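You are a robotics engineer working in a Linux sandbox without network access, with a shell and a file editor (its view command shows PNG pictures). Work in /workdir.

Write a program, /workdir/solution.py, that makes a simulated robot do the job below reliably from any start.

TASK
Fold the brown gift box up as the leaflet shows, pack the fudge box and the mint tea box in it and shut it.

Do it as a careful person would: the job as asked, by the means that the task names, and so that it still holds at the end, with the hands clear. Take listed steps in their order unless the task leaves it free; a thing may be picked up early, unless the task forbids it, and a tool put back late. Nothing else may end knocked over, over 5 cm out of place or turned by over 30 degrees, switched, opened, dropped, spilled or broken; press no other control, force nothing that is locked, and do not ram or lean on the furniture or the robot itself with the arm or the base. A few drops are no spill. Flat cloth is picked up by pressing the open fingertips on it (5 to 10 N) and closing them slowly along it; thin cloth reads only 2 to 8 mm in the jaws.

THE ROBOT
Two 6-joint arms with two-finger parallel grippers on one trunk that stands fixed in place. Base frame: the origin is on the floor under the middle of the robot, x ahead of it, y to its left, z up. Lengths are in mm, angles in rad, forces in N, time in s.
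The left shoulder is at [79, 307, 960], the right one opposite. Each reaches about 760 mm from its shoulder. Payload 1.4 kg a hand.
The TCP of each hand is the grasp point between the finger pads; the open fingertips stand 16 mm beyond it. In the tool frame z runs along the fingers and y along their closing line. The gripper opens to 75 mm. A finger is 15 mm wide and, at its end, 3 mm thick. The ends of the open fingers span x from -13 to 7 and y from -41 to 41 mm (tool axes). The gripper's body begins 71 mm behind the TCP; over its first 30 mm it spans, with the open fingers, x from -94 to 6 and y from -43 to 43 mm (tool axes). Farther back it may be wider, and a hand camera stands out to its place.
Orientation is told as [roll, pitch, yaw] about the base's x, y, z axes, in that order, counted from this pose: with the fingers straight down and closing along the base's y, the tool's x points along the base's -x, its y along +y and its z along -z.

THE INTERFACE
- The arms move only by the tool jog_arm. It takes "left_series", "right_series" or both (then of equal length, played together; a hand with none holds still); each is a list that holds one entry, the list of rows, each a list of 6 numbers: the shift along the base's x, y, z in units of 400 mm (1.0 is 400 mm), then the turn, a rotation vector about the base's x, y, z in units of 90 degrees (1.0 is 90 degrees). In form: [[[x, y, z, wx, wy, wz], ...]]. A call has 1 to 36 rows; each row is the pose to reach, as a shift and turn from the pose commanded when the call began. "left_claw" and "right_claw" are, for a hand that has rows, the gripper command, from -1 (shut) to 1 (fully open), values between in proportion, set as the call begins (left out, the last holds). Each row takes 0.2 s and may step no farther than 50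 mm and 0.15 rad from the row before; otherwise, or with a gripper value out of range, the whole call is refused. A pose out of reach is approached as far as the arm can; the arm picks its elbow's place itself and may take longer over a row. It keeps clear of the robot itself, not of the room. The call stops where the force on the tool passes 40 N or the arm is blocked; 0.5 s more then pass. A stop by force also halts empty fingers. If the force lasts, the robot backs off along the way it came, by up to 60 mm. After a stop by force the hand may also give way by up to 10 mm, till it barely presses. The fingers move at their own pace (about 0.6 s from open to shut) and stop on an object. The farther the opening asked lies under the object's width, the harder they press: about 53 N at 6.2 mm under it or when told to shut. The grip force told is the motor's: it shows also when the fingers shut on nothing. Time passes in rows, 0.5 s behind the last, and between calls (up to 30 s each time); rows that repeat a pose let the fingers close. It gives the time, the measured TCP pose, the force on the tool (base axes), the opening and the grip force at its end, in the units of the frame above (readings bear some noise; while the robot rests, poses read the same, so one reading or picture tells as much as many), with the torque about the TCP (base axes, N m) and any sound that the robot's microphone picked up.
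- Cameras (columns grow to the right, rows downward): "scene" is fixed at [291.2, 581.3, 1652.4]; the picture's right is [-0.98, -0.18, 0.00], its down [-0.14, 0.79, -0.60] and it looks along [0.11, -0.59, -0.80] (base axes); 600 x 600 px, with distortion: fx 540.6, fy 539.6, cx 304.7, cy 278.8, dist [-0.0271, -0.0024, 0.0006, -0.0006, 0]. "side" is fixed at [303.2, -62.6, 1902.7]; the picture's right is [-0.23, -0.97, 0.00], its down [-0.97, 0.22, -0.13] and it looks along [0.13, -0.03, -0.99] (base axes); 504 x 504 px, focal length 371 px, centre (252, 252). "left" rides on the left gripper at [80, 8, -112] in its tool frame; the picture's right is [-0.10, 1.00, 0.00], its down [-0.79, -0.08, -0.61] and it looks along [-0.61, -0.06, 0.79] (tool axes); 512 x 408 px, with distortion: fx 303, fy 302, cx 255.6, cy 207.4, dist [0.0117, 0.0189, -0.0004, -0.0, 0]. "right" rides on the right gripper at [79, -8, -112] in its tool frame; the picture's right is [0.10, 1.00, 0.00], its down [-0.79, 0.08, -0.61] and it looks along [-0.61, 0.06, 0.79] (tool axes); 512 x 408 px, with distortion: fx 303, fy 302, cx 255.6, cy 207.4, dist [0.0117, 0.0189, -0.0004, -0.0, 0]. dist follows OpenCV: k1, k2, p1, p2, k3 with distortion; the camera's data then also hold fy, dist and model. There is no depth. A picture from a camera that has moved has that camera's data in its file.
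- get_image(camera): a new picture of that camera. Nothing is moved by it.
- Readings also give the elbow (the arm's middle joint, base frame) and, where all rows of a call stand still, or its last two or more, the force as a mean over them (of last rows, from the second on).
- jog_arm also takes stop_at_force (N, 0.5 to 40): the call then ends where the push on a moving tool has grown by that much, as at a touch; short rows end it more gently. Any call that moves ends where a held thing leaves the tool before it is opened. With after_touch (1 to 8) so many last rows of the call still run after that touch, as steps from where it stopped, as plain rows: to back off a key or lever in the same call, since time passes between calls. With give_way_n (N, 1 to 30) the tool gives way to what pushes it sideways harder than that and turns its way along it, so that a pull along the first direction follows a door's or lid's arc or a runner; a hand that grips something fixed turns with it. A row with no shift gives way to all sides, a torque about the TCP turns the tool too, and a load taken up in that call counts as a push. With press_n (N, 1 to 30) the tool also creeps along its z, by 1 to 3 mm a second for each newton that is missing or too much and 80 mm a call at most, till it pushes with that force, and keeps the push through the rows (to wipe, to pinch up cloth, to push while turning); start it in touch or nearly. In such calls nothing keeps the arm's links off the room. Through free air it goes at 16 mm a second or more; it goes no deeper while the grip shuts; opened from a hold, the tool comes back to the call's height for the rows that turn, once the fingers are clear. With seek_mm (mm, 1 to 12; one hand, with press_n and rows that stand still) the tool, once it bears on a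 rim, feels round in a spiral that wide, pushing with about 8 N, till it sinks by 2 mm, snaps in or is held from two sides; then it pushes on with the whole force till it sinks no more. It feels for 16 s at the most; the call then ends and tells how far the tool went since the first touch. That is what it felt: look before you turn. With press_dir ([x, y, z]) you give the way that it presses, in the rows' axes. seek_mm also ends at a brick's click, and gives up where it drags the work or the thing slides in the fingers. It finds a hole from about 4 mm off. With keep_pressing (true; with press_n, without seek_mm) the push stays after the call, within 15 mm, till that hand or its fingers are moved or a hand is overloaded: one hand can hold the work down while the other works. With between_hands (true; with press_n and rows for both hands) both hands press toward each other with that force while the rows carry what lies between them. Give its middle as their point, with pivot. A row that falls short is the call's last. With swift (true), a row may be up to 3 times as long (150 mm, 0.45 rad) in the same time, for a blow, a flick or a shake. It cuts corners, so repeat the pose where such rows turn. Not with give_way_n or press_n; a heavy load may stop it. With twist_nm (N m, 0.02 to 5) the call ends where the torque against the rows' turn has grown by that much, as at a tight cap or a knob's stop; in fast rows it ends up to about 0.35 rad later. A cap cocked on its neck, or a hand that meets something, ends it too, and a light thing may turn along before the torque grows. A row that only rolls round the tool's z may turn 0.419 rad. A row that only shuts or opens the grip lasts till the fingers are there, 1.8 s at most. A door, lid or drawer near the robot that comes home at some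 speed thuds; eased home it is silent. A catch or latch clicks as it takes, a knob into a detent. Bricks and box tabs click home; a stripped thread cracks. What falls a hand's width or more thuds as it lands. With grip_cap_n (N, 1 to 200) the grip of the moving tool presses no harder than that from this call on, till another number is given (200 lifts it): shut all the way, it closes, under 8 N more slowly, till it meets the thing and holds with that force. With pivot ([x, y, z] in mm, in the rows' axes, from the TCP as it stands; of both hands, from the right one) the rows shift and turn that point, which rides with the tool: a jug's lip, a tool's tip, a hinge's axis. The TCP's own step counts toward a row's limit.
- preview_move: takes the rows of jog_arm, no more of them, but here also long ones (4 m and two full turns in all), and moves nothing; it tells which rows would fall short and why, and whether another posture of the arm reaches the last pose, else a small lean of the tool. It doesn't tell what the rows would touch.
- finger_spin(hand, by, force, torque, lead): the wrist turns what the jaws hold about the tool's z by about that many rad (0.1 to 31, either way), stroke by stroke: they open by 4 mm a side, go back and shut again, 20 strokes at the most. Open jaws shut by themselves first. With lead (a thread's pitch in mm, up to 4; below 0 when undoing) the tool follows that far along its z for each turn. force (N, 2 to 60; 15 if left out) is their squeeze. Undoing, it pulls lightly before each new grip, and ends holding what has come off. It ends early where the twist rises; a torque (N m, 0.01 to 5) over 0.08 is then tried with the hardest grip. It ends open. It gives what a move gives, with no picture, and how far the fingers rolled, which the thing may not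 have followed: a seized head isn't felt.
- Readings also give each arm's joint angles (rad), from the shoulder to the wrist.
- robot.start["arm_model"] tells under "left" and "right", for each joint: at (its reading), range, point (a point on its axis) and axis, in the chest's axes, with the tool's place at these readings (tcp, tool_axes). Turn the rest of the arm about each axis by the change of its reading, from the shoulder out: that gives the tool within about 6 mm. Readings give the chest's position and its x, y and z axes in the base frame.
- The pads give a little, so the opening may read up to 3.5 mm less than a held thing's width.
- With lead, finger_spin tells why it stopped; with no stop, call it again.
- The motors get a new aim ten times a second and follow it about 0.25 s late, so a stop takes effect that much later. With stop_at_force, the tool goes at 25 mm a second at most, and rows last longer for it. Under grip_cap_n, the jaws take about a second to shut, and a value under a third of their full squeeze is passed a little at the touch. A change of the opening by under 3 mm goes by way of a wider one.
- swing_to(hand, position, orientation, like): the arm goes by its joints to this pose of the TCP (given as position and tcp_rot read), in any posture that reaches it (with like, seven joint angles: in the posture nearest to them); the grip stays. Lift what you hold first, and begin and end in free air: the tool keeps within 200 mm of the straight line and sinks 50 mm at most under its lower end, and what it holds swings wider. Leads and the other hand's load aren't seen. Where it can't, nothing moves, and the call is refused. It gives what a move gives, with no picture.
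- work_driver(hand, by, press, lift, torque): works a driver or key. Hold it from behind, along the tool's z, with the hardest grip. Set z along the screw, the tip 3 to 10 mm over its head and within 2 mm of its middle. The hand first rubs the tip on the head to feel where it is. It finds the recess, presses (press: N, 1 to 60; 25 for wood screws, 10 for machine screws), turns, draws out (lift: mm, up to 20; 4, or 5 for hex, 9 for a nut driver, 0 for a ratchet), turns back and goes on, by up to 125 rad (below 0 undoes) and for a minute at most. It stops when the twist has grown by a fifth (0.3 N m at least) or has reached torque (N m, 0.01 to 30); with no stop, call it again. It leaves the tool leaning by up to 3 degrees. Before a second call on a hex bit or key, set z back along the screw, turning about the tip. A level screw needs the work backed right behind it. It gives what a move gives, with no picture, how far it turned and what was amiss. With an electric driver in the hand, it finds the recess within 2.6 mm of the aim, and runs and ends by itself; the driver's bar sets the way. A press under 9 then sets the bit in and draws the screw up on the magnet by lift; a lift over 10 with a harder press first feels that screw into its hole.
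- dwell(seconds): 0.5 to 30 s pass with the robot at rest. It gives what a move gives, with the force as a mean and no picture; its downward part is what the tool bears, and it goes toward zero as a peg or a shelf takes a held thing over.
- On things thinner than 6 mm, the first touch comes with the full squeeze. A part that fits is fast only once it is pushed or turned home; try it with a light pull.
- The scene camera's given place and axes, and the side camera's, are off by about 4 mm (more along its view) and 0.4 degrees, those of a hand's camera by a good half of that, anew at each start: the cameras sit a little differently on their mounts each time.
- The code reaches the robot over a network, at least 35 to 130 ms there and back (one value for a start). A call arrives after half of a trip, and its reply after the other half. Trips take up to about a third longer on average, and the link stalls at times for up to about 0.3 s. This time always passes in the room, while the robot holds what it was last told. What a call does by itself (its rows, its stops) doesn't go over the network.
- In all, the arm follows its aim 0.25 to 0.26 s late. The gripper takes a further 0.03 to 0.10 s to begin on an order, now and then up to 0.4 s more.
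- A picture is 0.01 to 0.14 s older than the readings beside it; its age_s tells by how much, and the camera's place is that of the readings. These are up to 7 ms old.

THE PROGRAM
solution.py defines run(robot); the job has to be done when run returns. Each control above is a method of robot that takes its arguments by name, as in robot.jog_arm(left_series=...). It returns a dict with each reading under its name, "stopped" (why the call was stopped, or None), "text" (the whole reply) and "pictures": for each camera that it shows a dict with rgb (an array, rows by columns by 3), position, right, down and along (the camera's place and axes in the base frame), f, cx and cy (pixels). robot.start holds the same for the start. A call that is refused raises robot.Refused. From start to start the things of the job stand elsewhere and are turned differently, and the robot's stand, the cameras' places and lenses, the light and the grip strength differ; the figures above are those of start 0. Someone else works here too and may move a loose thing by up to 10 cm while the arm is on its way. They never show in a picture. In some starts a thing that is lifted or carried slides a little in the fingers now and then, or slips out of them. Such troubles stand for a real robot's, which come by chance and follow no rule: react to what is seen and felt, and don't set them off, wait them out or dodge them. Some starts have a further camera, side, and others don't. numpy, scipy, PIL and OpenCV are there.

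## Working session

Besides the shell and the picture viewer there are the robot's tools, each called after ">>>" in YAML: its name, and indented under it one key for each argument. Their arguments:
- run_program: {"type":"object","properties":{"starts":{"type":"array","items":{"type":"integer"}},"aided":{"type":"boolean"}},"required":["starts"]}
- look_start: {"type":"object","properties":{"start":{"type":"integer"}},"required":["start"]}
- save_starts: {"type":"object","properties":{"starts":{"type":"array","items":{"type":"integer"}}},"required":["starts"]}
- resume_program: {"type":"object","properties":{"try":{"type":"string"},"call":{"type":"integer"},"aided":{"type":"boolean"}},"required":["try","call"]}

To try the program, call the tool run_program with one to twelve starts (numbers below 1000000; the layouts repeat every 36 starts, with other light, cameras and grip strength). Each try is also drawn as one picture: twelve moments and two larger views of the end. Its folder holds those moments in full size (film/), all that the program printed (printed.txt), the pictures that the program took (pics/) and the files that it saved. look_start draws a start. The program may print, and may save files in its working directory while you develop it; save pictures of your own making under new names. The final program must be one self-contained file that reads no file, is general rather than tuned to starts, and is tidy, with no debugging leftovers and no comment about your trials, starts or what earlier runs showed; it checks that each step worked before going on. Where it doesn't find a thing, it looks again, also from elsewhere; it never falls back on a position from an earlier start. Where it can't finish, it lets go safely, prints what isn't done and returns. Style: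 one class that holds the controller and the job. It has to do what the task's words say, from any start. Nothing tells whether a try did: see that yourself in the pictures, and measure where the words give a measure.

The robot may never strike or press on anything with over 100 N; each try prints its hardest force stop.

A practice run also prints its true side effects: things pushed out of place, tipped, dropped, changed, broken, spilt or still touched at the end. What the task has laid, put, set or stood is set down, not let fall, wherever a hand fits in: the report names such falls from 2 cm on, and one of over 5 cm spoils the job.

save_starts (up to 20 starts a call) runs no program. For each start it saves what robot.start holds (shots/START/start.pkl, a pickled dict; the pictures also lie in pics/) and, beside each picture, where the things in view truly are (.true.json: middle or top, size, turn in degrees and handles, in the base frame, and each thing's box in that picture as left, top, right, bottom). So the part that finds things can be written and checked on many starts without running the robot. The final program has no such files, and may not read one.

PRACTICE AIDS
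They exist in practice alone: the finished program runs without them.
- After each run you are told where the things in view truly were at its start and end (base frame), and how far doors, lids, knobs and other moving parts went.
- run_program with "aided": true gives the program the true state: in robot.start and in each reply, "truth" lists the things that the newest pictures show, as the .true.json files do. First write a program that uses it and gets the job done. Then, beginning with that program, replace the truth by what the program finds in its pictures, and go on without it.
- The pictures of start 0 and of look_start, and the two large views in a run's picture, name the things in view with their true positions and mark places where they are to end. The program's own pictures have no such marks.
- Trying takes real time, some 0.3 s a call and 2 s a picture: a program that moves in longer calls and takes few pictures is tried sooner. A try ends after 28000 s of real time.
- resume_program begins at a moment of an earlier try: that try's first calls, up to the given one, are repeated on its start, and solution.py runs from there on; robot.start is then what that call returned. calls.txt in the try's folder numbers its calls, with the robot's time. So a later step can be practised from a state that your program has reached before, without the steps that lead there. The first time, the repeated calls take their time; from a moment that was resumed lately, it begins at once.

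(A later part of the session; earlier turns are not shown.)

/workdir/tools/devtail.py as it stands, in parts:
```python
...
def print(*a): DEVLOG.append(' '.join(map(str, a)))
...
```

```bash
cd /workdir && sed -n 420,860p solution.py
```

```text
    @staticmethod
    def project(view, points):
        """Pixels of points, and their depths."""
        seen = (points - view.position) @ view.axes
        depth = seen[..., 2]
        flat = seen[..., :2] / np.maximum(depth, 5)[..., None]
        square = np.minimum((flat ** 2).sum(-1, keepdims=True), 1.5)
        flat = flat * (1 + square * (view.lens[0] + square * view.lens[1]))
        return flat * view.focal + view.centre, depth

    @staticmethod
    def rectangle(x0, x1, y0, y1):
        return np.array([(x0, y0, TABLE), (x1, y0, TABLE), (x1, y1, TABLE), (x0, y1, TABLE)], float)

    def draw(self, view, polygons, shape=None):
        """The pixels that these polygons cover."""
        mask = np.zeros(view.card.shape if shape is None else shape, np.uint8)
        for polygon in polygons:
            if np.linalg.norm(polygon[2] - polygon[0]) > 400:
                polygon = np.linspace(polygon, np.roll(polygon, -1, 0), 20, False, axis=1).reshape(-1, 3)
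            pixels, depth = self.project(view, polygon)
            if (depth > 10).sum() > 2:
                cv2.fillPoly(mask, [np.round(pixels[depth > 10] * 8).astype(np.int32)], 1, shift=3)
        return mask > 0

    def cover(self, view, solid, mask=None):
        """Marks the pixels that a convex solid covers."""
        mask = np.zeros(view.card.shape, np.uint8) if mask is None else mask
        pixels, depth = self.project(view, solid)
        if (depth > 10).sum() > 2:
            cv2.fillConvexPoly(mask, cv2.convexHull(np.round(pixels[depth > 10] * 8).astype(np.int32)), 1, shift=3)
        return mask > 0

    def clear_of_arms(self, view, shape):
        """The pixels that the robot's trunk, arms and fingers leave free."""
        mask = np.zeros(shape, np.uint8)
        trunk = np.array([(x, y, z) for x in (-120, 25, 152) for y in range(-450, 451, 60) for z in TRUNK])
        self.cover(view, trunk, mask)
        for hand in HANDS:
            tip, axes, _ = self.true_pose(hand)
            _, _, axis, point = self.chain(hand, self.joints(hand))
            solids = [np.r_[FINGER * (1, 0, 1), FINGER][[0, 1, 2, k, 6, 7, 8, 9, k + 7, 13]] * (1, s, 1)
                      + (0, s * self.gap(hand) / 2, 0) for s in (1, -1) for k in (2, 3, 4, 5)]
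            solids.append(np.array([(x, y, z) for x in (-94, 6) for y in (-46, 46) for z in (-85, -115)]))
            for solid in solids:
                self.cover(view, tip + solid @ axes.T, mask)
            if hand == view.name:
                continue
            wrist, camera = tip + axes @ vec(-44, 0, -125), tip + axes @ vec(80, 0, -128)
            elbow = point[2] + 55 * unit(np.cross(point[3] - point[2], axis[2]) * np.sign(axis[2] @ np.cross(
                point[2] - point[1], point[3] - point[2])))
            for start, end, radius in ((point[0], point[1], 60), (point[1], point[2], 48), (point[2], elbow, 52),
                                       (elbow, point[3], 42), (point[3], wrist, 42), (wrist, camera, 12),
                                       (camera, camera, 26), (point[4], point[4] + 40 * SIDE[hand] * axis[4], 42)):
                for pixel, depth in zip(*self.project(view, np.linspace(start, end, 10))):
                    if depth > radius:
                        cv2.circle(mask, tuple(map(int, pixel)), int(view.focal[0] * radius / depth), 1, -1)
        return cv2.dilate(mask, np.ones((11, 11) if view.name in HANDS else (5, 5))) == 0

    def from_above(self, view, layer, height=0.0):
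        """A picture's layer as a map of the plane at this height over the table."""
        pixels, depth = self.project(view, np.dstack([MAP_X, MAP_Y, np.full_like(MAP_X, TABLE + height)]))
        pixels = np.where(depth[..., None] > 20, pixels, -9).astype(np.float32)
        return cv2.remap(layer.astype(np.float32), pixels[..., 0], pixels[..., 1], cv2.INTER_LINEAR)

    @staticmethod
    def search(evidence, outlines, margin, yaws):
        """The x, y and yaw at which a shape, with a margin of something else round it, fits a map best."""
        half = int(max(np.abs(outline).max() for outline in outlines) * 1.1 / CELL) + margin + 2
        best = -np.inf, None
        for yaw in yaws:
            inside = np.zeros((2 * half + 1,) * 2, np.uint8)
            for outline in outlines:
                cells = (outline[:, :2] @ turn('z', yaw)[:2, :2].T)[:, ::-1] / CELL + half
                cv2.fillPoly(inside, [np.round(cells * 8).astype(np.int32)], 1, shift=3)
            around = cv2.dilate(inside, np.ones((2 * margin + 1,) * 2)) - inside
            kernel = (inside / inside.sum() - around / max(around.sum(), 1)).astype(np.float32) / 2
            score = cv2.filter2D(evidence.astype(np.float32), -1, kernel, borderType=cv2.BORDER_CONSTANT)
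            cell = np.unravel_index(score.argmax(), score.shape)
            if score[cell] > best[0]:
                best = score[cell], vec(MAP_X[cell], MAP_Y[cell], yaw)
        return best

    @staticmethod
    def climb(score, x, steps, rounds=4):
        """Pattern search for the best score, with steps that halve."""
        best = score(x)
        for steps in (np.diag(steps) / 2 ** k for k in range(rounds)):
            for _ in range(12):
                before = best
                for step in np.r_[steps, -steps]:
                    value = score(x + step)
                    if value > best:
                        best, x = value, x + step
                if best == before:
                    break
        return x

    def find_edges(self, view, polygons, reach):
        """Points along the polygons' outline, and how far off the edge of card lies from each."""
        corners = np.vstack(polygons)
        offsets = np.cumsum([0] + [len(polygon) for polygon in polygons])
        following = np.concatenate([np.roll(np.arange(a, b), -1) for a, b in zip(offsets, offsets[1:])])
        counts = (np.linalg.norm(corners[following] - corners, axis=1) // 6).astype(int)
        first = np.repeat(np.arange(len(corners)), counts)
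        share = np.concatenate([(np.arange(n) + 0.5) / n for n in counts if n])[:, None]
        blend = np.zeros((len(first), len(corners)))
        np.put_along_axis(blend, np.c_[first, following[first]], np.c_[1 - share, share], 1)
        pixels, depth = self.project(view, blend @ corners)
        along = self.project(view, blend @ corners + 0.01 * (corners[following] - corners)[first])[0] - pixels
        normal = along[:, ::-1] * (1, -1) / (np.linalg.norm(along, axis=1, keepdims=True) + 1e-9)

        def sample(layer, distances, outside=0.0):
            spots = pixels[:, None] + normal[:, None] * np.asarray(distances)[:, None]
            return map_coordinates(layer.astype(np.float32), [spots[..., 1], spots[..., 0]], order=1, cval=outside)

        covered = self.draw(view, polygons)
        normal *= np.sign(sample(covered, [-2.5]) - sample(covered, [2.5]))
        keep = (depth > 40) & (sample(covered, [2.5, 5]).max(1) < 0.1) & (sample(view.clear, [-4, 0, 4]).min(1) > 0.9)
        blend, pixels, normal = blend[keep], pixels[keep], normal[keep]
        distances = np.arange(-reach - 3, reach + 3.1, 0.5)
        card, warm, light, clear = (sample(layer, distances)
                                    for layer in (view.card, view.warm, view.light, view.clear))
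        inner, outer = slice(4, -8), slice(8, -4)
        score = (np.minimum(warm[:, inner], 0.5) - np.maximum(warm[:, outer], 0)) * 3
        score += np.clip(light[:, inner] - light[:, outer], 0, 0.6) * 1.5
        score *= (card[:, :-12] > 0.2) & (card[:, 12:] < 0.1) & (clear[:, :-12] > 0.9) & (clear[:, 12:] > 0.9)
        distances = distances[6:-6]
        peak = score.max(1, keepdims=True, initial=0)
        weight = np.clip(score - 0.6 * peak, 0, None) * (np.abs(distances - distances[score.argmax(1)][:, None]) < 2)
        offset = (weight * distances).sum(1) / (weight.sum(1) + 1e-9)
        return blend, normal, (pixels * normal).sum(1) + offset, peak[:, 0] > 0.35

    def match(self, scene, x, spread, reaches, slack=None):
        """Fits x so that each outline in scene(x), a list of (view, polygons), lies on the edges seen.

        Gives x, what the pictures tell about it (inverse covariance) and the share of the outline found.
        """
        count = len(x)
        slack = [1e-3] * len(scene(x)) if slack is None else slack
        prior = np.diag(np.r_[spread, np.repeat(slack, 2)] ** -2.0)
        start, change = x, np.zeros(len(prior))
        for reach in reaches:
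            edges = [self.find_edges(view, polygons, reach) for view, polygons in scene(x)]
            found = np.concatenate([edge[3] for edge in edges])

            def misses(x):
                return np.concatenate([(self.project(view, blend @ np.vstack(polygons))[0] * normal).sum(1) - target
                                       for (view, polygons), (blend, normal, target, _) in zip(scene(x), edges)])

            miss = misses(x)
            slope = np.zeros((len(miss), len(prior)))
            slope[:, :count] = np.array([(misses(x + step) - miss) / step.sum() for step in np.diag(spread) / 100]).T
            rows = np.cumsum([0] + [len(edge[3]) for edge in edges])
            for i, edge in enumerate(edges):
                slope[rows[i]:rows[i + 1], count + 2 * i:count + 2 * i + 2] = edge[1]
            miss = miss - slope[:, :count] @ change[:count]
            for i in range(6):
                weight = 0.3 * found / (1 + ((miss + slope @ change) / max(reach / (2 + i), 0.7)) ** 2)
                told = slope.T @ (slope * weight[:, None])
                change = -np.linalg.solve(told + prior, slope.T @ (weight * miss))
            x = start + change[:count]
        hits = found & (np.abs(miss + slope @ change) < 1.5)
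        return x, told[:count, :count], hits.sum() / (len(hits) + 15)

    # ------------------------------------------------------------------ the things on the table

    def panels(self, box=None, angles=None, level=1.5):
        """The outlines of the box's panels in the base frame; level is the depth within the card."""
        x, y, yaw = self.box if box is None else box
        angles = {**self.angles, **(angles or {})}
        frames, outlines = {None: (turn('z', yaw), vec(x, y, TABLE + 1.5))}, []
        for name, (parent, point, axis, outline) in PANELS.items():
            rotation, shift = frames[parent]
            fold, point = expm(vec(*axis, 0) * np.radians(angles[name])), vec(*point, 0)
            frames[name] = rotation, shift = rotation @ fold, shift + rotation @ (point - fold @ point)
            outlines.append(np.c_[outline, np.full(len(outline), level - 1.5)] @ rotation.T + shift)
        return outlines

    def find_blank(self, views):
        """Finds the flat blank and gives how sure that is."""
        weights = [0.4 if view.name in HANDS else 1.0 for view in views]
        maps = [weight * self.from_above(view, view.card * (view.warm < 0.66)) for weight, view in zip(weights, views)]
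        evidence = sum(maps) / np.maximum(sum(np.abs(layer) for layer in maps), 0.4)
        flat = [np.array(panel[3], float) for panel in PANELS.values()]
        score, box = self.search(evidence, flat, 4, np.arange(-180, 180, 5))
        self.box, _, _ = self.match(lambda box: [(view, self.panels(box, level=3)) for view in views], box,
                                    vec(20, 20, 5), (8, 5, 3, 3), [30 if view.name in HANDS else 3 for view in views])
        return score

    def align_fixed(self, views):
        """Sets each fixed camera so that it sees the flat blank where it is taken to be."""
        flat = self.panels(level=3)
        for view in views:
            change, _, support = self.match(lambda x: [(self.shifted(view, x), flat)], np.zeros(6),
                                            vec(5, 5, 5, 0.008, 0.008, 0.008), (8, 5, 3, 3))
            if support > 0.3:
                self.fixed[view.name] = self.fixed[view.name] + change

    def learn_errors(self, view, sightings):
        """Learns from a hand's picture of the flat blank how its readings are off. Gives whether it fitted."""
        arm, flat = self.arms[view.name], self.panels(level=3)
        _, _, jacobian, effect = self.error_model(view.name, view.joints)
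        play = jacobian @ jacobian.T * np.radians(0.2) ** 2 + np.diag(vec(0.5, 0.5, 0.5, 0.002, 0.002, 0.002) ** 2)
        doubt = effect @ arm.doubt @ effect.T + play
        spread, change = np.sqrt(np.diag(doubt)), np.zeros(6)
        if spread[3:].max() > 0.015:
            def overlap(x):
                inside = self.draw(self.shifted(view, x), flat)
                around = cv2.dilate(np.uint8(inside), np.ones((21, 21))) > 0
                return 2 * view.card[inside].sum() - view.card[around].sum()

            change = self.climb(overlap, change, spread, 3)
        change, told, support = self.match(lambda x: [(self.shifted(view, x), flat)], change, 2 * spread,
                                           (14, 8, 5, 3, 3))
        if support < 0.6:
            return False
        sightings.append((effect, effect @ arm.errors + change, np.linalg.solve(np.eye(6) + told @ play, told)))
        trust = np.ones(len(sightings))
        for _ in range(8):
            arm.doubt = np.linalg.inv(np.diag(HIDDEN ** -2.0) + sum(
                share * effect.T @ weight @ effect for share, (effect, _, weight) in zip(trust, sightings)))
            arm.errors = arm.doubt @ sum(
                share * effect.T @ weight @ seen for share, (effect, seen, weight) in zip(trust, sightings))
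            trust = [1 / (1 + (seen - effect @ arm.errors) @ weight @ (seen - effect @ arm.errors) / 15)
                     for effect, seen, weight in sightings]
        return trust[-1] > 0.3

    def learn_fingertips(self, hand, views):
        """Finds where the camera sits against the open fingertips, from their corners in its pictures."""
        view, arm = views[-1], self.arms[hand]
        light = np.percentile([other.light for other in views], 70, axis=0).astype(np.float32)
        corners = np.array([(APEX[0], s * (self.gap(hand) / 2 + APEX[1]), 0) for s in (1, -1)]) @ view.tool.T + view.tip
        seen = []
        for x, y in self.project(view, corners)[0].astype(int):
            window = np.exp(light[y - 22:y + 22, x - 22:x + 22])
            window = cv2.resize(window, None, fx=4, fy=4, interpolation=cv2.INTER_CUBIC)
            dark = window < (np.median(window[:30]) + np.percentile(window[-30:], 10)) / 2
            labels = cv2.connectedComponents(np.uint8(dark))[1]
            rows, columns = np.nonzero(labels == np.bincount(labels[-1], labels[-1] > 0).argmax())
            top = rows < rows.min() + 8
            seen.append(vec(columns[top].mean(), rows[top].mean()) / 4 + (x - 22.375, y - 22.375))

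        def miss(shift):
            return (self.project(view, corners - view.tool @ shift)[0] - seen).ravel()

        slope = np.array([miss(step) - miss(np.zeros(3)) for step in np.eye(3)]).T
        shift = -np.linalg.solve(slope.T @ slope + 0.1 * np.eye(3), slope.T @ miss(np.zeros(3)))
        if np.abs(shift).max() < 7 and np.abs(miss(shift)).max() < 2.5:
            arm.camera_shift = arm.camera_shift + shift
            arm.errors[15:18] -= shift

    def map_room(self, views):
        """Finds the table's edges, and the left front corner and the turn of the leaflet that stands on it."""
        seen = [self.from_above(view, view.clear) > 0.99 for view in views]
        grey = sum(self.from_above(view, (view.card < -0.3) * 2.0 - 1) * mask for view, mask in zip(views, seen))
        grey = np.clip(grey / np.maximum(sum(seen), 1), -0.6, 0.6) - 0.05
        grey[self.footprint(self.panels(), 10)] = 0.5

        def best_run(profile):
            total = np.r_[0, np.cumsum(profile)]
            return np.unravel_index(np.triu(total[None] - total[:, None]).argmax(), (len(total),) * 2)

        front, back = best_run(grey[:, np.abs(MAP_Y[0]) < 350].sum(1))
        right, left = best_run(grey[front:front + int(350 / CELL)].sum(0))
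        self.table = MAP_X[front, 0], MAP_X[back - 1, 0], MAP_Y[0, right], MAP_Y[0, left - 1]

        rises, counts = np.zeros_like(MAP_X), np.zeros_like(MAP_X)
        for view in views:
            paper = self.from_above(view, view.light + 0.5 * view.warm)
            usable = self.from_above(view, view.clear & (view.card < 0.7)) > 0.99
            usable = usable[:-3] & usable[3:]
            rises[1:-2] += (np.clip(paper[3:] - paper[:-3], 0, 0.35) - 0.12) * usable
            counts[1:-2] += usable
        rises = np.where(MAP_X > self.table[0] + 250, rises / (counts + 0.5), -0.1)
        rises[self.footprint(self.panels(), 0)] = -0.1
        strip = np.array([(-4, LEAFLET[0] / 2), (4, LEAFLET[0] / 2), (4, -LEAFLET[0] / 2), (-4, -LEAFLET[0] / 2)])
        _, (x, y, yaw) = self.search(rises, [strip], 0, np.arange(-35, 35, 1.5))
        self.leaflet = vec(x - sin(yaw) * LEAFLET[0] / 2, y + cos(yaw) * LEAFLET[0] / 2, yaw)

    @staticmethod
    def footprint(polygons, margin):
        """The map's cells under these polygons or within the margin of them."""
        mask = np.zeros(MAP_X.shape, np.uint8)
        for polygon in polygons:
            cells = (polygon[:, 1::-1] - (MAP_Y[0, 0], MAP_X[0, 0])) / CELL
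            cv2.fillPoly(mask, [np.round(cells * 8).astype(np.int32)], 1, shift=3)
        return cv2.distanceTransform(1 - mask, cv2.DIST_L2, 3) * CELL <= margin

    def leaflet_faces(self):
        """The leaflet's foot and its leaning board."""
        width, depth, height = LEAFLET
        foot = np.array([(0, 0, 0), (depth, 0, 0), (depth, -width, 0), (0, -width, 0)])
        board = np.array([(0, 0, 0), (0.53 * height, 0, height), (0.53 * height, -width, height), (0, -width, 0)])
        return [face @ turn('z', self.leaflet[2]).T + (*self.leaflet[:2], TABLE) for face in (foot, board)]

    def look_at_table(self, names=None):
        """Pictures in which only what has the bare table behind it counts."""
        views = [self.look(name) for name in names or (*HANDS, *self.fixed)]
        for view in views:
            size = np.ones((13, 13) if view.name in HANDS else (5, 5))
            bare = self.draw(view, [self.rectangle(*self.table)]) & ~self.draw(view, self.leaflet_faces())
            view.clear &= cv2.erode(np.uint8(bare), size) > 0
            view.card = view.card * view.clear * (view.tint > -0.45)
        return views

    def measure(self, *hinges, by=None, views=None, wide=False):
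        """Measures where the box stands, as one hand sees it if that is named, and the angles of these hinges.

        Gives the share of the box's outline that was found.
        """
        views = views or self.look_at_table()

        def outlines(x):
            return self.panels(x[:3], dict(zip(hinges, x[3:])))

        def overlap(x):
            polygons = outlines(x)
            return sum(view.card[self.draw(view, polygons)].sum() / (3 if view.name in HANDS else 1) for view in views)

        x = np.r_[self.box, [self.angles[name] for name in hinges]]
        if wide:
            seeds = [x + np.r_[dx, dy, yaw, np.zeros(len(hinges))] for yaw in (-30, -15, 0, 15, 30)
                     for dx in range(-120, 121, 30) for dy in range(-120, 121, 30)]
            x = max(seeds, key=overlap)
        x = self.climb(overlap, x, np.r_[16, 16, 4, [16] * len(hinges)], 3)
        x, _, support = self.match(lambda x: [(view, polygons) for polygons in [outlines(x)] for view in views], x,
                                   np.r_[5, 5, 2, [6] * len(hinges)], (5, 3, 3),
                                   [0.5 if view.name == by else 3.0 if view.name in HANDS else 0.7 for view in views])
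        self.box = x[:3]
        self.angles.update(zip(hinges, x[3:]))
        return support

    def shows(self, views, name, instead):
        """How far the pictures speak for a hinge's supposed angle (1) or for another one instead (-1)."""
        supposed, other = self.panels(), self.panels(angles={name: instead})
        votes = np.concatenate([((self.draw(view, supposed) * 1.0 - self.draw(view, other)) * view.card).ravel()
                                / (3 if view.name in HANDS else 1) for view in views])
        return votes.sum() / (np.abs(votes).sum() + 30)

    @staticmethod
    def item_corners(name, place, height=0.0):
        return (CORNERS * ITEMS[name]) @ turn('z', place[2]).T + (*place[:2], TABLE + height)

    def item_footprint(self, name, place, margin=0):
        return self.footprint([self.item_corners(name, place)[[0, 2, 6, 4]]], margin)

    @staticmethod
    def in_range(view):
        """Where on the table a picture places things well: a hand's camera does not where its view grazes."""
        x, y, z = view.position - (0, 0, TABLE)
        return ((MAP_X - x) ** 2 + (MAP_Y - y) ** 2 + z ** 2 < 1300 * z) | (view.name not in HANDS)

    def spot_item(self, name, views):
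        """Where on the table a small box lies in these pictures, or None."""
        found = seen = 0
        for view in views:
            layer, near = self.from_above(view, view.items[name] & view.clear, 15), self.in_range(view)
            found = found + near * cv2.morphologyEx(layer, cv2.MORPH_CLOSE, np.ones((5, 5)))
            seen = seen + near * self.from_above(view, view.clear, 15)
        evidence = (2 * np.clip(1.5 * found / np.maximum(seen, 0.7), 0, 1) - 1) * np.minimum(seen, 1)
        evidence[~self.footprint([self.rectangle(*self.table)], 20)] = -1
        score, place = self.search(evidence, [(CORNERS * ITEMS[name])[[0, 2, 6, 4]]], 3, np.arange(-90, 90, 6))
        return place if score > 0.4 and evidence[self.item_footprint(name, place)].mean() > 0.25 else None

    def fit_item(self, name, view, corners, x, steps):
        """Fits x so that the solid corners(x) covers a small box in a picture. Also gives how well it does."""
        pixels = cv2.morphologyEx(np.uint8(view.items[name] & view.clear), cv2.MORPH_OPEN, np.ones((3, 3)))
        labels = cv2.connectedComponents(cv2.dilate(pixels, np.ones((15, 15))))[1] * pixels
        votes = np.bincount(labels[self.cover(view, corners(x))], minlength=2)[1:]
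        if votes.max() < 100:
            return x, 0.0
        blob = cv2.findNonZero(np.uint8(np.isin(labels, 1 + np.flatnonzero(votes > 0.1 * votes.max()))))
        shape = cv2.fillConvexPoly(np.zeros_like(pixels), cv2.convexHull(blob), 1) > 0
        known = view.clear & (shape | (view.light < 0.35))
        evidence = (2.0 * shape - 1) * known
        x = self.climb(lambda x: evidence[self.cover(view, corners(x))].sum(), x, steps, 5)
        model = self.cover(view, corners(x))
        return x, (model & shape & known).sum() / ((model | shape) & known).sum()

    # ------------------------------------------------------------------ getting ready

    def hover(self, place, y=0.0):
        """Both hands, open, to this place of the left hand and to its mirror image."""
        self.swing({hand: self.at(hand, place[:3], tool(*place[3:]), box=(0, y, 0)) for hand in HANDS},
                   dict.fromkeys(HANDS, OPEN))

    def park(self, *hands):
        """Takes hands, by way of a height over the walls, to where they are clear of the box and see it."""
        ways = {}
        for hand in hands or HANDS:
            tip, axes, _ = self.true_pose(hand, self.arms[hand].aim)
            goal = self.at(hand, PARK[:3], tool(*PARK[3:]), box=(0, self.box[1], 0))
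            raised = np.maximum(tip, (0, -np.inf, TABLE + 100))
            ways[hand] = [(tip, axes, np.zeros(3)), (raised, axes, np.zeros(3)), goal]
        self.move(ways, step=40)

    def calibrate(self):
        """Finds the flat blank and learns from it where the cameras and the fingertips truly are."""
        def look_from(place):
            self.hover(place)
            return [self.look(name) for name in (*HANDS, *self.fixed)]

        for arm in self.arms.values():
            arm.errors, arm.doubt, arm.camera_shift = np.zeros(len(HIDDEN)), np.diag(HIDDEN ** 2.0), np.zeros(3)
        for place in SURVEY:
            views = look_from(place)
            if self.find_blank(views) > 0.55:
                break
        else:
            raise RuntimeError('the blank is not to be seen')
        self.align_fixed(views[2:])
        good, sightings = {hand: [] for hand in HANDS}, {hand: [] for hand in HANDS}
        for spot in CALIBRATION:
            self.hover(spot, 0.6 * self.box[1])
            for view in map(self.look, HANDS):
                if self.learn_errors(view, sightings[view.name]):
                    good[view.name].append(view)
        before, views = self.box, look_from(place)
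        self.find_blank(views)
        if np.abs(self.box - before).max() > 6 or min(map(len, good.values())) < 5:
            raise RuntimeError('the pictures of the blank do not agree')
        for hand in HANDS:
            self.learn_fingertips(hand, good[hand])
        self.map_room(views + good['left'][2:] + good['right'][2:])

    # ------------------------------------------------------------------ holding and moving the box

    def touch(self, hand, point, axes, way, push=(0, 0, 0), gap=0.0, box=None):
        """The pose in which the fingers' end, coming along this way, just meets a point."""
        corners = np.array([(x, s * (gap / 2 + 3), 0) for x in (-8, 6) for s in (1, -1)]) @ axes.T
        weights = np.exp(corners @ unit(way) / 1.5)
        return self.at(hand, point - weights @ corners / weights.sum(), axes, push, box)

    def pad(self, hand, point, axes, finger, push=(0, 0, 0), gap=OPEN):
        """The pose in which the end of one finger's pad is at a point; finger is 1 or -1 along the tool's y."""
        return self.at(hand, point - axes[:, 1] * finger * gap / 2, axes, push)

    def hold(self, hand, spot, axes, force=20.0, above=60):
        """Sets a shut hand on the card from above and leaves it pressing there."""
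        def pose(height, push=0.0):
```

```bash
cd /workdir && sed -n 860,1200p solution.py
```

```text
        def pose(height, push=0.0):
            return self.touch(hand, vec(*spot, 3) - axes[:, 2] * (height - 3), axes, DOWN, push * DOWN)

        self.move({hand: [pose(above), pose(12)]}, gaps={hand: 0})
        self.move({hand: [pose(3), pose(3, force)]}, step=5)

    def feel_table(self, hand, pose):
        """Goes to a pose in which a finger should just touch the table, presses lightly and learns where it does."""
        tip, axes, _ = pose
        self.move({hand: [(tip + (0, 0, 10), axes, np.zeros(3)), pose, (tip, axes, 6 * DOWN)]}, step=12, rest=1)
        self.arms[hand].rise += np.clip(self.true_pose(hand)[0][2] - tip[2], -8, 8)

    def check_card(self, hand):
        if not 0.8 < self.gap(hand) < 8:
            raise RuntimeError(f'the {hand} hand has no card between its fingers')

    def grip_card(self, hand):
        """Shuts a hand on a wall or a flap, slowly, so that the box is not jerked into line with the fingers."""
        self.grip({hand: 12}, rows=1)
        self.grip({hand: 0}, rows=3, grip_cap_n=5)
        self.grip({hand: 0}, rows=3, grip_cap_n=200)
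        self.check_card(hand)

    def miss(self, hand):
        """Where a fingertip is, from where it should be."""
        return self.true_pose(hand)[0] - self.true_pose(hand, self.arms[hand].aim)[0]

    def astray(self, hand):
        return np.linalg.norm(self.miss(hand))

    def draw_back(self, hand, way, **options):
        """Ends a hand's push and draws it back along its fingers."""
        tip, axes, _ = self.true_pose(hand, self.arms[hand].aim)
        self.move({hand: [(tip - back * axes[:, 2], axes, np.zeros(3)) for back in (0, 15, way)]}, **options)

    def lift(self, hand, height=60, **options):
        """Takes a hand straight up."""
        tip, axes, _ = self.true_pose(hand, self.arms[hand].aim)
        self.move({hand: [(tip, axes, np.zeros(3)), (tip + (0, 0, height), axes, np.zeros(3))]}, **options)

    def drag(self, goal, force=7.0, above=60):
        """Slides the blank to a new pose under two fingertips."""
        def pose(hand, spot, box, height=3.0, push=0.0):
            point = turn('z', box[2]) @ vec(*spot, height) + (*box[:2], 0)
            return self.touch(hand, point * (1, SIDE[hand], 1), tool(22, 8, -75), DOWN, push * DOWN, box=np.zeros(3))

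        def cost(hand, spot):
            x, y, _ = middle = (self.box + goal) / 2
            room = min(20, *(self.room(hand, pose(hand, spot, box)) for box in (self.box, goal)))
            return np.linalg.norm(pose(hand, spot, middle)[0][:2] - (max(x, 350), y + SIDE[hand] * 220)) - 8 * room

        def poses(*where):
            return {hand: pose(hand, spots[hand], *where) for hand in HANDS}

        def ways(*stages):
            return {hand: [stage[hand] for stage in stages] for hand in HANDS}

        flat = SPOTS[:2] if any(self.angles.values()) else SPOTS
        spots = {hand: min(flat, key=lambda spot: cost(hand, spot)) for hand in HANDS}
        self.move(ways(poses(self.box, above), poses(self.box, 12)), gaps=dict.fromkeys(HANDS, 0))
        self.move(ways(poses(self.box, 3), poses(self.box, 3, force)), step=5)
        stages = []
        for before, box in zip(np.linspace(self.box, goal, 7), np.linspace(self.box, goal, 7)[1:]):
            start, stage = poses(before, 3), poses(box, 3, force)
            shifts = {hand: stage[hand][0] - start[hand][0] for hand in HANDS}
            stages.append({hand: (tip, axes, push + 0.4 * force * shifts[hand] / (np.linalg.norm(shifts[hand]) + 1))
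                           for hand, (tip, axes, push) in stage.items()})
        self.move(ways(*stages), step=12)
        for _ in range(3):
            misses = {hand: (tip - self.true_pose(hand)[0]) * (1, 1, 0) for hand, (tip, _, _) in stages[-1].items()}
            if max(map(np.linalg.norm, misses.values())) < 4:
                break
            self.move({hand: (self.true_pose(hand, self.arms[hand].aim)[0] + misses[hand], *stages[-1][hand][1:])
                       for hand in HANDS}, step=8, rest=1)
        self.move(ways(poses(goal, 3, force), poses(goal, 3), poses(goal, 15), poses(goal, above)), step=15)
        self.box = np.array(goal, float)

    # ------------------------------------------------------------------ folding

    def pinch_up(self, hand, hinge, edge, axes, angle=50, press=21.0, above=60):
        """Pinches a flat flap between its hinge and its free edge and rocks the hand, which bends the flap up."""
        hinge, edge = vec(*hinge, 3), vec(*edge, 3)
        along, width = unit(edge - hinge), np.linalg.norm(edge - hinge)
        foot = edge - (OPEN - 6) * along

        def pose(degrees, height=0.0, force=0.0, gap=OPEN):
            rock = expm(np.cross(along, -DOWN) * np.radians(degrees - tilt))
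            return self.at(hand, foot + rock @ along * gap / 2 - height * DOWN, rock @ axes, force * DOWN)

        for tilt in (2.0, 2.8, 1.0, 2.0, 3.3, 0.3):
            self.move({hand: [pose(0, above), pose(0, 35)]}, gaps={hand: OPEN}, grip_cap_n=200)
            self.measure(by=hand)
            self.move({hand: [pose(0, 10), pose(0, 5), pose(0), pose(0, 0, press)]}, step=8, rest=1)
            self.grip({hand: 0}, rows=5, grip_cap_n=14)
            gap = self.gap(hand)
            if gap > width - 4:
                self.move({hand: [pose(degrees, 0, press, gap) for degrees in np.linspace(0, angle, 9)[1:]]},
                          step=8, slips=True)
            if self.gap(hand) > width - 8 and gap > width - 4:
                way = [pose(angle, 0, 4), pose(angle - 6, 0, 2), pose(angle - 12, 8), pose(angle - 25, above)]
                self.move({hand: way}, step=15, gaps={hand: OPEN}, grip_cap_n=200)
                self.renew_command()
                return
            self.lift(hand, 25, gaps={hand: self.gap(hand) + 4})
            self.renew_command()
        raise RuntimeError('a flap could not be lifted')

    def fold_front_wall(self):
        def pose(angle, pushing=True, offset=(0, 0, 0)):
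            fold = turn('y', angle)
            radius = np.interp(angle, (20, 45, 70, 90), (61, 55, 52, 44))
            sink = np.interp(angle, (20, 45, 70, 85), (15, 10, 4, 0))
            force = np.interp(angle, (20, 50, 135, 146), (3.5, 4.5, 7, 10)) * pushing
            way = turn('y', np.interp(angle, (20, 40, 70, 146), (90, 70, 70, 140)))[:, 2]
            return self.touch('right', vec(-64, 55, 1.5) + fold @ vec(-radius, 0, -1.5 - sink) + offset,
                              tool(28, np.interp(angle, (20, 50, 130), (5, 15, 25)), -90), way, force * way)

        holding = tool(33, -5, -90)
        self.move({'right': pose(20, False, (-12, 0, 90)), 'left': self.at('left', (38, 85, 80), holding)},
                  gaps=dict.fromkeys(HANDS, 0))
        self.hold('left', (38, 35), holding, 18)
        self.measure('front wall', by='right')
        if self.angles['front wall'] < 15:
            raise RuntimeError('the front wall lies too flat to get under it')
        start = np.clip(self.angles['front wall'], 20, 45)
        self.move({'right': [pose(start, False, (-12, 0, z)) for z in (40, 15, 7, 0)]}, step=20)
        for angles in ([start], np.linspace(start, 55, 5)[1:], (65, 75, 90), (100, 110, 120), (130, 138, 146)):
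            self.move({'right': [pose(angle) for angle in angles]}, step=8, rest=1)
            if self.astray('right') > 28:
                raise RuntimeError('the front wall does not give way')
        self.wait(6)
        self.move({'right': [pose(angle, False) for angle in (120, 100, 80, 70)] + [pose(70, False, (0, 0, 70))]},
                  step=15)
        self.lift('left', 90)
        self.angles.update({'front wall': 86, 'floor': ROCKED})

    def fold_back_wall(self):
        def gripping(angle, out=0.0, slant=26):
            fold = turn('y', -angle)
            ear = fold @ turn('x', np.interp(angle, (35, 70, 115, 160), (8, 0, 0, -22)))
            axes = ear @ turn('z', -slant) @ tool(90)
            return self.at('left', vec(64, 100, 1.5) + ear @ vec(42, 40 + out, 0), axes)

        def under(back, height):
            axes = turn('z', -min(26, self.box[2] + 2)) @ turn('y', 4) @ tool(62)
            return self.pad('left', vec(104 + back * sin(26), 140 + back * cos(26), height), axes, 1, gap=44)

        holding = tool(30, 10, -90)
        self.swing({'left': under(45, 60)}, {'left': 44})
        self.move({'right': self.at('right', (0, 100, 100), holding)}, gaps={'right': 0})
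        self.hold('right', (15, 45), holding, 12)
        self.angles['floor'] = 0
        self.measure('back wall', 'left back ear')
        self.feel_table('left', under(42, 2.5))
        self.move({'left': [under(42, 9), under(30, 7.5), under(0, 8)]}, step=12)
        self.move({'left': gripping(35)}, step=12, rest=3, gaps={'left': 0})
        self.check_card('left')
        self.park('right')
        start, goal = self.box.copy(), vec(410, -45, 7)
        for angles in ((45, 55, 65, 75, 85, 95), (105, 115, 125), (135, 145, 152, 160)):
            way = []
            for angle in angles:
                self.box = start + np.clip((angle - 65) / 60, 0, 1) * (goal - start)
                way.append(gripping(angle))
            self.move({'left': way}, step=12, rest=1)
        self.wait(6)
        start, goal, way = self.box.copy(), vec(390, 0, 0), []
        for angle in (145, 130, 110, 95, 88):
            self.box = start + np.clip((140 - angle) / 45, 0, 1) * (goal - start)
            way.append(gripping(angle))
        self.move({'left': way}, step=15)
        self.angles['back wall'] = 86
        self.grip({'left': 42})
        self.move({'left': [gripping(88, 30, 28), gripping(88, 60, 45)]})

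    def hold_front_wall(self, hand, place):
        """Grips the front wall from above, slides the box to this place and holds it down there."""
        axes = tool(33, 0, -90)

        def pose(back, press=0.0):
            return self.at(hand, vec(-65, 45, 35) - axes[:, 2] * back, axes, press * DOWN)

        self.move({hand: [pose(110), pose(55)]}, gaps={hand: 56})
        self.move({hand: pose(0)}, step=15)
        self.grip_card(hand)
        self.box = np.array(place, float)
        self.move({hand: [pose(0), pose(0, 11)]}, step=10)

    def hold_back_ear(self, hand):
        """Grips a folded back ear lightly and presses it down on the floor, which stands the back wall upright."""
        def pose(wall, back=0.0, press=0.0):
            axes = tool(-2, 0.75 * wall - 37, 0)
            point = vec(64, 100, 1.5) + turn('y', -wall) @ vec(37, 0, 48)
            return self.at(hand, point - axes[:, 2] * back, axes, press * DOWN)

        self.move({hand: [pose(70, 100), pose(70, 50)]}, gaps={hand: 50})
        self.move({hand: pose(70)}, step=15)
        self.grip({hand: 0.6}, rows=4)
        self.move({hand: [pose(82, 0, 2), pose(91, 0, 4), pose(91, 0, 16)]}, step=6, rest=1)

    def let_go(self, hand, gap=45):
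        """Ends a hand's push, opens it and draws it back along its fingers."""
        tip, axes, _ = self.true_pose(hand, self.arms[hand].aim)
        self.move({hand: (tip, axes, np.zeros(3))})
        self.grip({hand: gap}, rows=2)
        self.move({hand: (tip - 80 * axes[:, 2], axes, np.zeros(3))}, step=20)

    def sweep(self, hand, hinge, leans, force, far, way_in=((0, 70, 90), (0, 45, 25))):
        """Sweeps a flap far inward about an upright hinge with a shut hand, so that it comes to rest square."""
        s = np.sign(hinge[0])

        def pose(angle, pushing=True, offset=(0, 0, 0)):
            axes = tool(*(np.interp(angle, (0, 90, 150), row) for row in leans))
            way = vec(-s * cos(angle), -sin(angle), 0)
            point = hinge + 44 * vec(-s * sin(angle), cos(angle), 0) - 1.5 * way + offset
            point[2] = min(point[2], 160)
            return self.touch(hand, point, axes, way, pushing * np.interp(angle, (0, 150), (0, force)) * way)

        self.move({hand: [pose(-50, False, offset) for offset in way_in]}, gaps={hand: 0})
        self.move({hand: [pose(angle) for angle in (-50, -25, 0, 25, 50, 75)]}, step=12)
        self.move({hand: [pose(angle) for angle in np.linspace(95, far, 4)]}, step=10, rest=1)
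        self.wait(5)
        self.move({hand: [pose(angle, False) for angle in (125, 95, 65)] + [pose(65, False, (0, 50, 70))]}, step=15)

    def fold_ear(self, hand, wall):
        if wall == 'back':
            self.sweep(hand, vec(65, 100, 24), ((45, 45, 45), (30, 33, 35), (20, 20, 34)), 2.2, 152,
                       way_in=((22, 70, 80), (22, 45, 8), (22, 10, 0)))
        else:
            self.sweep(hand, vec(-65, 100, 24), ((28, 40, 42), (20, 12, -5), (-90, -85, -75)), 2.2, 152)
        self.angles[f'{hand} {wall} ear'] = 90

    def side_point(self, outer, roll, reach):
        """A point on the inner wall's outside and the way into the card there; roll is its turn from the outer wall."""
        top, inner = outer + roll / 4, outer + roll
        way = vec(0, -sin(inner), cos(inner))
        return vec(0, 103.3 + 65 * cos(outer) + 6.7 * cos(top) + reach * cos(inner),
                   1.5 + 65 * sin(outer) + 6.7 * sin(top) + reach * sin(inner)) - 1.5 * way, way

    def raise_side(self, hand):
        """Stands a side's outer wall up."""
        def pose(radius, angle, out, force=0.0):
            way = vec(0, -sin(angle), cos(angle))
            point = vec(0, 103.3 + radius * cos(angle), 1.5 + radius * sin(angle)) - 1.5 * way
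            return self.touch(hand, point, tool(out, 25, 0), way, force * way)

        def low(v, z, out=55):
            return self.touch(hand, vec(0, v, z), tool(out, 25, 0), DOWN)

        self.move({hand: [low(265, 50), low(262, 25)]}, gaps={hand: 0})
        self.measure(hand + ' inner wall', by=hand)
        self.feel_table(hand, low(258, 0))
        self.move({hand: [low(258, 7), low(245, 6), low(222, 6)]}, step=10)
        self.move({hand: [pose(118, 10, 55), pose(117, 20, 55, 1), pose(115, 35, 52, 1), pose(113, 50, 48, 1),
                          pose(111, 62, 45, 1), pose(109, 74, 42, 1)]}, step=12, rest=4)
        self.move({hand: [pose(110, 50, 48), pose(110, 28, 55), pose(100, 14, 55), pose(76, 16, 55)]}, step=15, rest=1)
        self.move({hand: [pose(74, angle, 58 - angle / 5, 0.5 + angle / 60) for angle in (25, 40, 55, 70, 85, 98)]},
                  step=10, rest=1)
        self.wait(5)
        self.move({hand: [pose(74, angle, 58 - angle / 5) for angle in (80, 60, 45)] + [pose(115, 48, 40)]}, step=20)
        self.angles[hand + ' outer wall'] = 50

    def roll_side(self, hand):
        """Rolls the inner wall over with one finger while the other backs the outer wall, and presses it home."""
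        def pose(outer, roll, out, gap, back=0.0):
            point, way = self.side_point(outer, roll, 47)
            axes = tool(out, np.interp(roll, (60, 150), (28, 45)), 0)
            off = back + np.interp(roll, (30, 100), (3, 0))
            return self.pad(hand, point + (15, 0, 0) - off * way, axes, -1, gap=gap)

        def backing(v, z, out):
            return self.pad(hand, vec(15, v, z), tool(out, 28, 0), 1, gap=66)

        if self.angles[hand + ' inner wall'] < 50:
            self.move({hand: pose(50, 21, 38, OPEN, 20)}, gaps={hand: OPEN})
            self.move({hand: [pose(50, 21, 38, OPEN), pose(90, 35, 32, OPEN), pose(92, 60, 30, OPEN)]}, step=10)
        else:
            self.move({hand: backing(185, 60, 45)}, gaps={hand: 66})
            self.move({hand: [backing(150, 32, 45), backing(125, 40, 45), backing(105, 48, 42)]}, step=10)
        for roll, out, gap in (90, 26, 66), (120, 10, 50), (150, 0, 32), (170, 0, 17):
            self.move({hand: [pose(90, roll - 12, out + 4, gap), pose(90, roll, out, gap)]},
                      step=8, gaps={hand: gap}, rest=1)
            if self.astray(hand) > 24 or self.gap(hand) > gap + 8:
                raise RuntimeError('the side wall does not roll over')
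            self.angles.update({hand + ' wall top': 0.2 * roll, hand + ' inner wall': 0.45 * roll})

    def press_home(self, hand):
        """Presses a rolled side wall down with the gripper's throat, squeezing it lightly, till its tabs click in."""
        def astride(top, press=0.0):
            axes = tool(0, 45, 0)
            return self.at(hand, vec(-32, 100, top) - axes @ THROAT, axes, press * DOWN)

        self.move({hand: astride(76)}, gaps={hand: 9.3}, rest=2)
        self.box[1] += SIDE[hand] * (self.place_of(hand)[1] - 100)
        self.arms[hand].bears = THROAT
        for press, gap in ((16, 9.3), (26, 9.3), (32, 9.3), (32, 8.6), (32, 10.5), (35, 8.0), (37, 9.3), (37, 10.5)):
            with suppress(RuntimeError):
                self.move({hand: astride(69, press)}, step=4, gaps={hand: gap}, rest=4, tries=1)
            if self.clicks >= 2:
                break
        self.move({hand: astride(69)})
        self.arms[hand].bears = np.zeros(3)
        self.grip({hand: 30})
        self.lift(hand, 80)
        if self.clicks < 2:
            raise RuntimeError('its tabs did not click home')
        self.angles.update({'back wall': 88, 'front wall': 88, f'{hand} outer wall': 90, f'{hand} wall top': 80,
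                            f'{hand} inner wall': 100})

    # ------------------------------------------------------------------ the small boxes

    def room(self, hand, pose):
        """How much room a hand has in this pose: to the trunk, the wall and the leaflet, and in its joints."""
        q = self.posture(hand, *pose[:2])
        if q is None:
            return -np.inf
        tip, axes, axis, point = self.chain(hand, q)
        balls = np.r_[tip + np.array([(80, 0, -128), (-15, 0, -100), (-70, 0, -90)]) @ axes.T,
                      [point[4] - 40 * axis[4], point[4] + 40 * axis[4]]]
        trunk = np.hypot(np.maximum(balls[:, 0] - 152, 0), balls[:, 2] - np.clip(balls[:, 2], *TRUNK)) - 15
        ahead, left, up = ((balls - (*self.leaflet[:2], TABLE)) @ turn('z', self.leaflet[2])).T
        leaflet = np.hypot(np.maximum(0.47 * up - 0.88 * ahead, 0), np.maximum(left, 0))
        limits = self.arms[hand].limits
        return min((np.min([trunk, leaflet, balls[:, 1] - self.table[2]], axis=0) - (20, 48, 48, 36, 36)).min(),
                   2 * np.degrees(np.minimum(q - limits[:, 0], limits[:, 1] - q).min()) - 12, np.degrees(q[2]) - 48)

    def meets_body(self, hand, poses):
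        """Asks the robot whether an arm would meet its body in these poses, with the elbow folded a little farther."""
        readings = [self.chain(hand, self.posture(hand, *pose[:2]) + np.radians([0, 0, 2, 0, 0, 0])) for pose in poses]
        rows = [self.row(hand, tip - FINGERTIP * axes[:, 2], axes) for tip, axes, _, _ in readings]
        return "robot's body" in self.robot.preview_move(**{hand + '_series': [rows]})['text']

    def grasp_pose(self, hand, place, lean, back=0.0, height=9.0):
        axes = tool(0, lean, 0)
        return self.at(hand, vec(0, 0, height) - back * axes[:, 2], axes, box=place)

    def choose_grasp(self, hand, place, leans):
        """The way round and the lean with most room for gripping a small box across its width, or None."""
        def failures(pose, lean):
            return sum(lean == other and np.abs(pose - where).max() < 25 for where, other in self.grasps_tried)
```

```bash
cd /workdir && ls runs/104_start180005/pics/*.png | xargs -n1 basename | sort -n | tail -90 | tr '\n' ' '
```

```text
288_left.png 289_right.png 290_scene.png 291_side.png 315_left.png 316_right.png 317_scene.png 318_side.png 320_left.png 321_right.png 322_scene.png 323_side.png 347_left.png 348_right.png 349_scene.png 350_side.png 352_left.png 353_right.png 354_scene.png 355_side.png 363_left.png 364_right.png 365_scene.png 366_side.png 380_left.png 381_right.png 382_scene.png 383_side.png 385_left.png 386_right.png 387_scene.png 388_side.png 416_left.png 417_right.png 418_scene.png 419_side.png 427_left.png 428_right.png 429_scene.png 430_side.png 443_left.png 445_right.png 446_scene.png 447_side.png 449_left.png 450_right.png 451_scene.png 452_side.png 483_left.png 484_right.png 485_scene.png 486_side.png 490_left.png 495_left.png 501_left.png 503_left.png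 504_right.png 505_scene.png 506_side.png 510_right.png 515_right.png 521_right.png 523_left.png 524_right.png 525_scene.png 526_side.png 538_left.png 539_right.png 540_scene.png 541_side.png 559_left.png 561_right.png 562_scene.png 563_side.png 565_left.png 566_right.png 567_scene.png 568_side.png 586_left.png 587_right.png 588_scene.png 589_side.png 591_left.png 592_right.png 593_scene.png 594_side.png 636_left.png 637_right.png 638_scene.png 639_side.png 
```

View /workdir/runs/104_start36015/film.png

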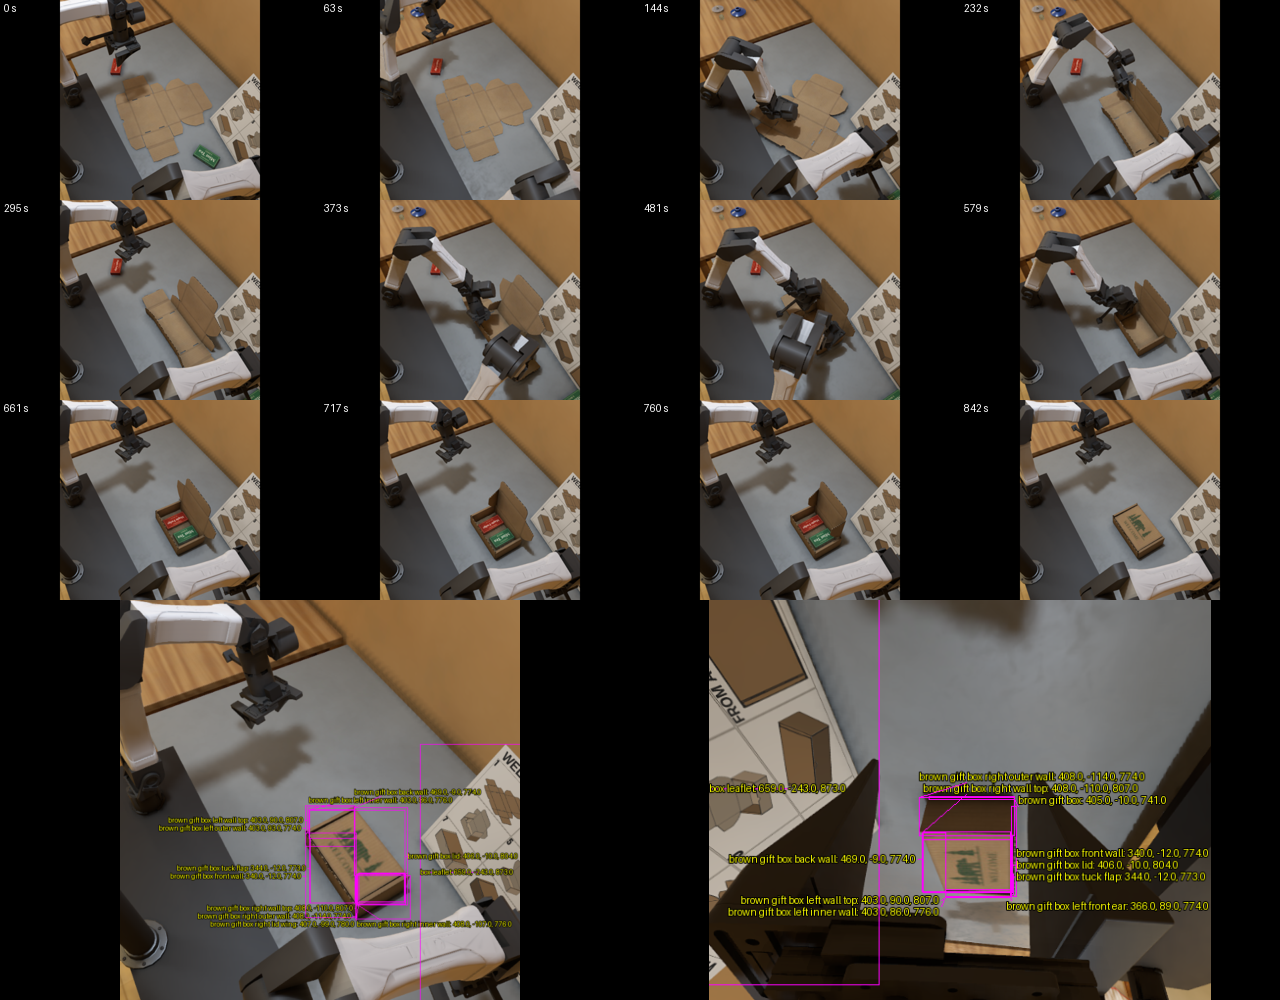

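```bash
cd /workdir && cat > /tmp/leaf.py <<'E'
import sys,glob,os,json,cv2,numpy as np
for run,P in (('104_start36015',(659,-243,873)),('104_start72028',None)):
    d='runs/'+run
    pics=sorted(glob.glob(d+'/pics/*_scene.png'),key=lambda p:int(os.path.basename(p).split('_')[0]))
    a=cv2.imread(pics[1],0)
    j=json.load(open(pics[0][:-4]+'.json'))
    sift=cv2.SIFT_create()
    mask=np.zeros_like(a)
    pts=np.array([(x,y,z) for x in (560,800) for y in (-450,100) for z in (760,1000)],float)-j['position']
    z=pts@j['along'];uv=np.c_[j['cx']+j['f']*(pts@j['right'])/z,j['cy']+j['f']*(pts@j['down'])/z]
    cv2.fillConvexPoly(mask,cv2.convexHull(uv[z>50].astype(np.int32)),255)
    col=cv2.imread(pics[1]).astype(float)
    p0=cv2.goodFeaturesToTrack(a,80,0.05,5,mask=mask)
    last=None
    print(run)
    for p in pics:
        b=cv2.imread(p,0)
        p1,st,err=cv2.calcOpticalFlowPyrLK(a,b,p0,None)
        ok=(st[:,0]>0)&(err[:,0]<12)
        dlt=np.linalg.norm((p1-p0)[ok,0],axis=1)
        m=np.median(dlt) if ok.sum()>5 else -1
        print(os.path.basename(p).split('_')[0],round(float(m),1),end=' | ')
    print()
E
python3 /tmp/leaf.py
python3 - <<'E'
import cv2,numpy as np
a=[cv2.resize(cv2.imread(f'/workdir/runs/104_start180005/pics/{n}.png'),(500,420)) for n in ('521_right','525_scene','526_side')]
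cv2.imwrite('/workdir/v/m.png',np.hstack(a))
E
```

```text
104_start36015
000 0.0 | 004 0.0 | 045 0.0 | 050 0.0 | 073 3.5 | 079 -1.0 | 094 7.3 | 107 7.3 | 112 -1.0 | 118 6.3 | 128 3.5 | 138 3.5 | 151 -1.0 | 168 -1.0 | 173 -1.0 | 182 -1.0 | 201 -1.0 | 206 -1.0 | 222 3.3 | 228 3.3 | 238 3.3 | 244 3.4 | 254 3.3 | 282 3.3 | 287 3.3 | 314 3.3 | 319 3.3 | 330 3.4 | 347 3.3 | 352 3.3 | 383 -1.0 | 394 3.4 | 411 -1.0 | 416 -1.0 | 448 -1.0 | 469 -1.0 | 489 -1.0 | 504 -1.0 | 526 -1.0 | 531 -1.0 | 553 -1.0 | 558 -1.0 | 608 -1.0 | 
104_start72028
000 0.1 | 005 0.0 | 046 0.0 | 051 0.0 | 067 0.0 | 082 0.0 | 096 0.7 | 109 0.7 | 124 0.7 | 139 0.7 | 144 0.7 | 150 0.7 | 160 0.7 | 172 0.8 | 192 0.7 | 197 0.7 | 205 0.7 | 224 0.8 | 229 0.8 | 245 0.8 | 251 0.8 | 260 0.8 | 266 0.8 | 275 0.8 | 303 0.8 | 308 0.8 | 335 2.9 | 340 2.9 | 351 2.9 | 368 2.9 | 373 2.9 | 404 2.9 | 415 2.9 | 432 2.9 | 436 2.9 | 441 2.9 | 445 2.9 | 480 2.9 | 501 2.9 | 511 2.9 | 531 2.9 | 546 2.9 | 567 2.9 | 572 2.9 | 593 3.0 | 598 3.0 | 602 3.0 | 607 3.2 | 612 3.0 | 654 2.9 | 659 2.8 | 670 2.9 | 675 3.0 | 699 2.9 | 704 3.0 | 710 2.9 | 731 2.9 | 736 2.9 | 757 2.9 | 762 2.9 | 812 2.9 | 
```

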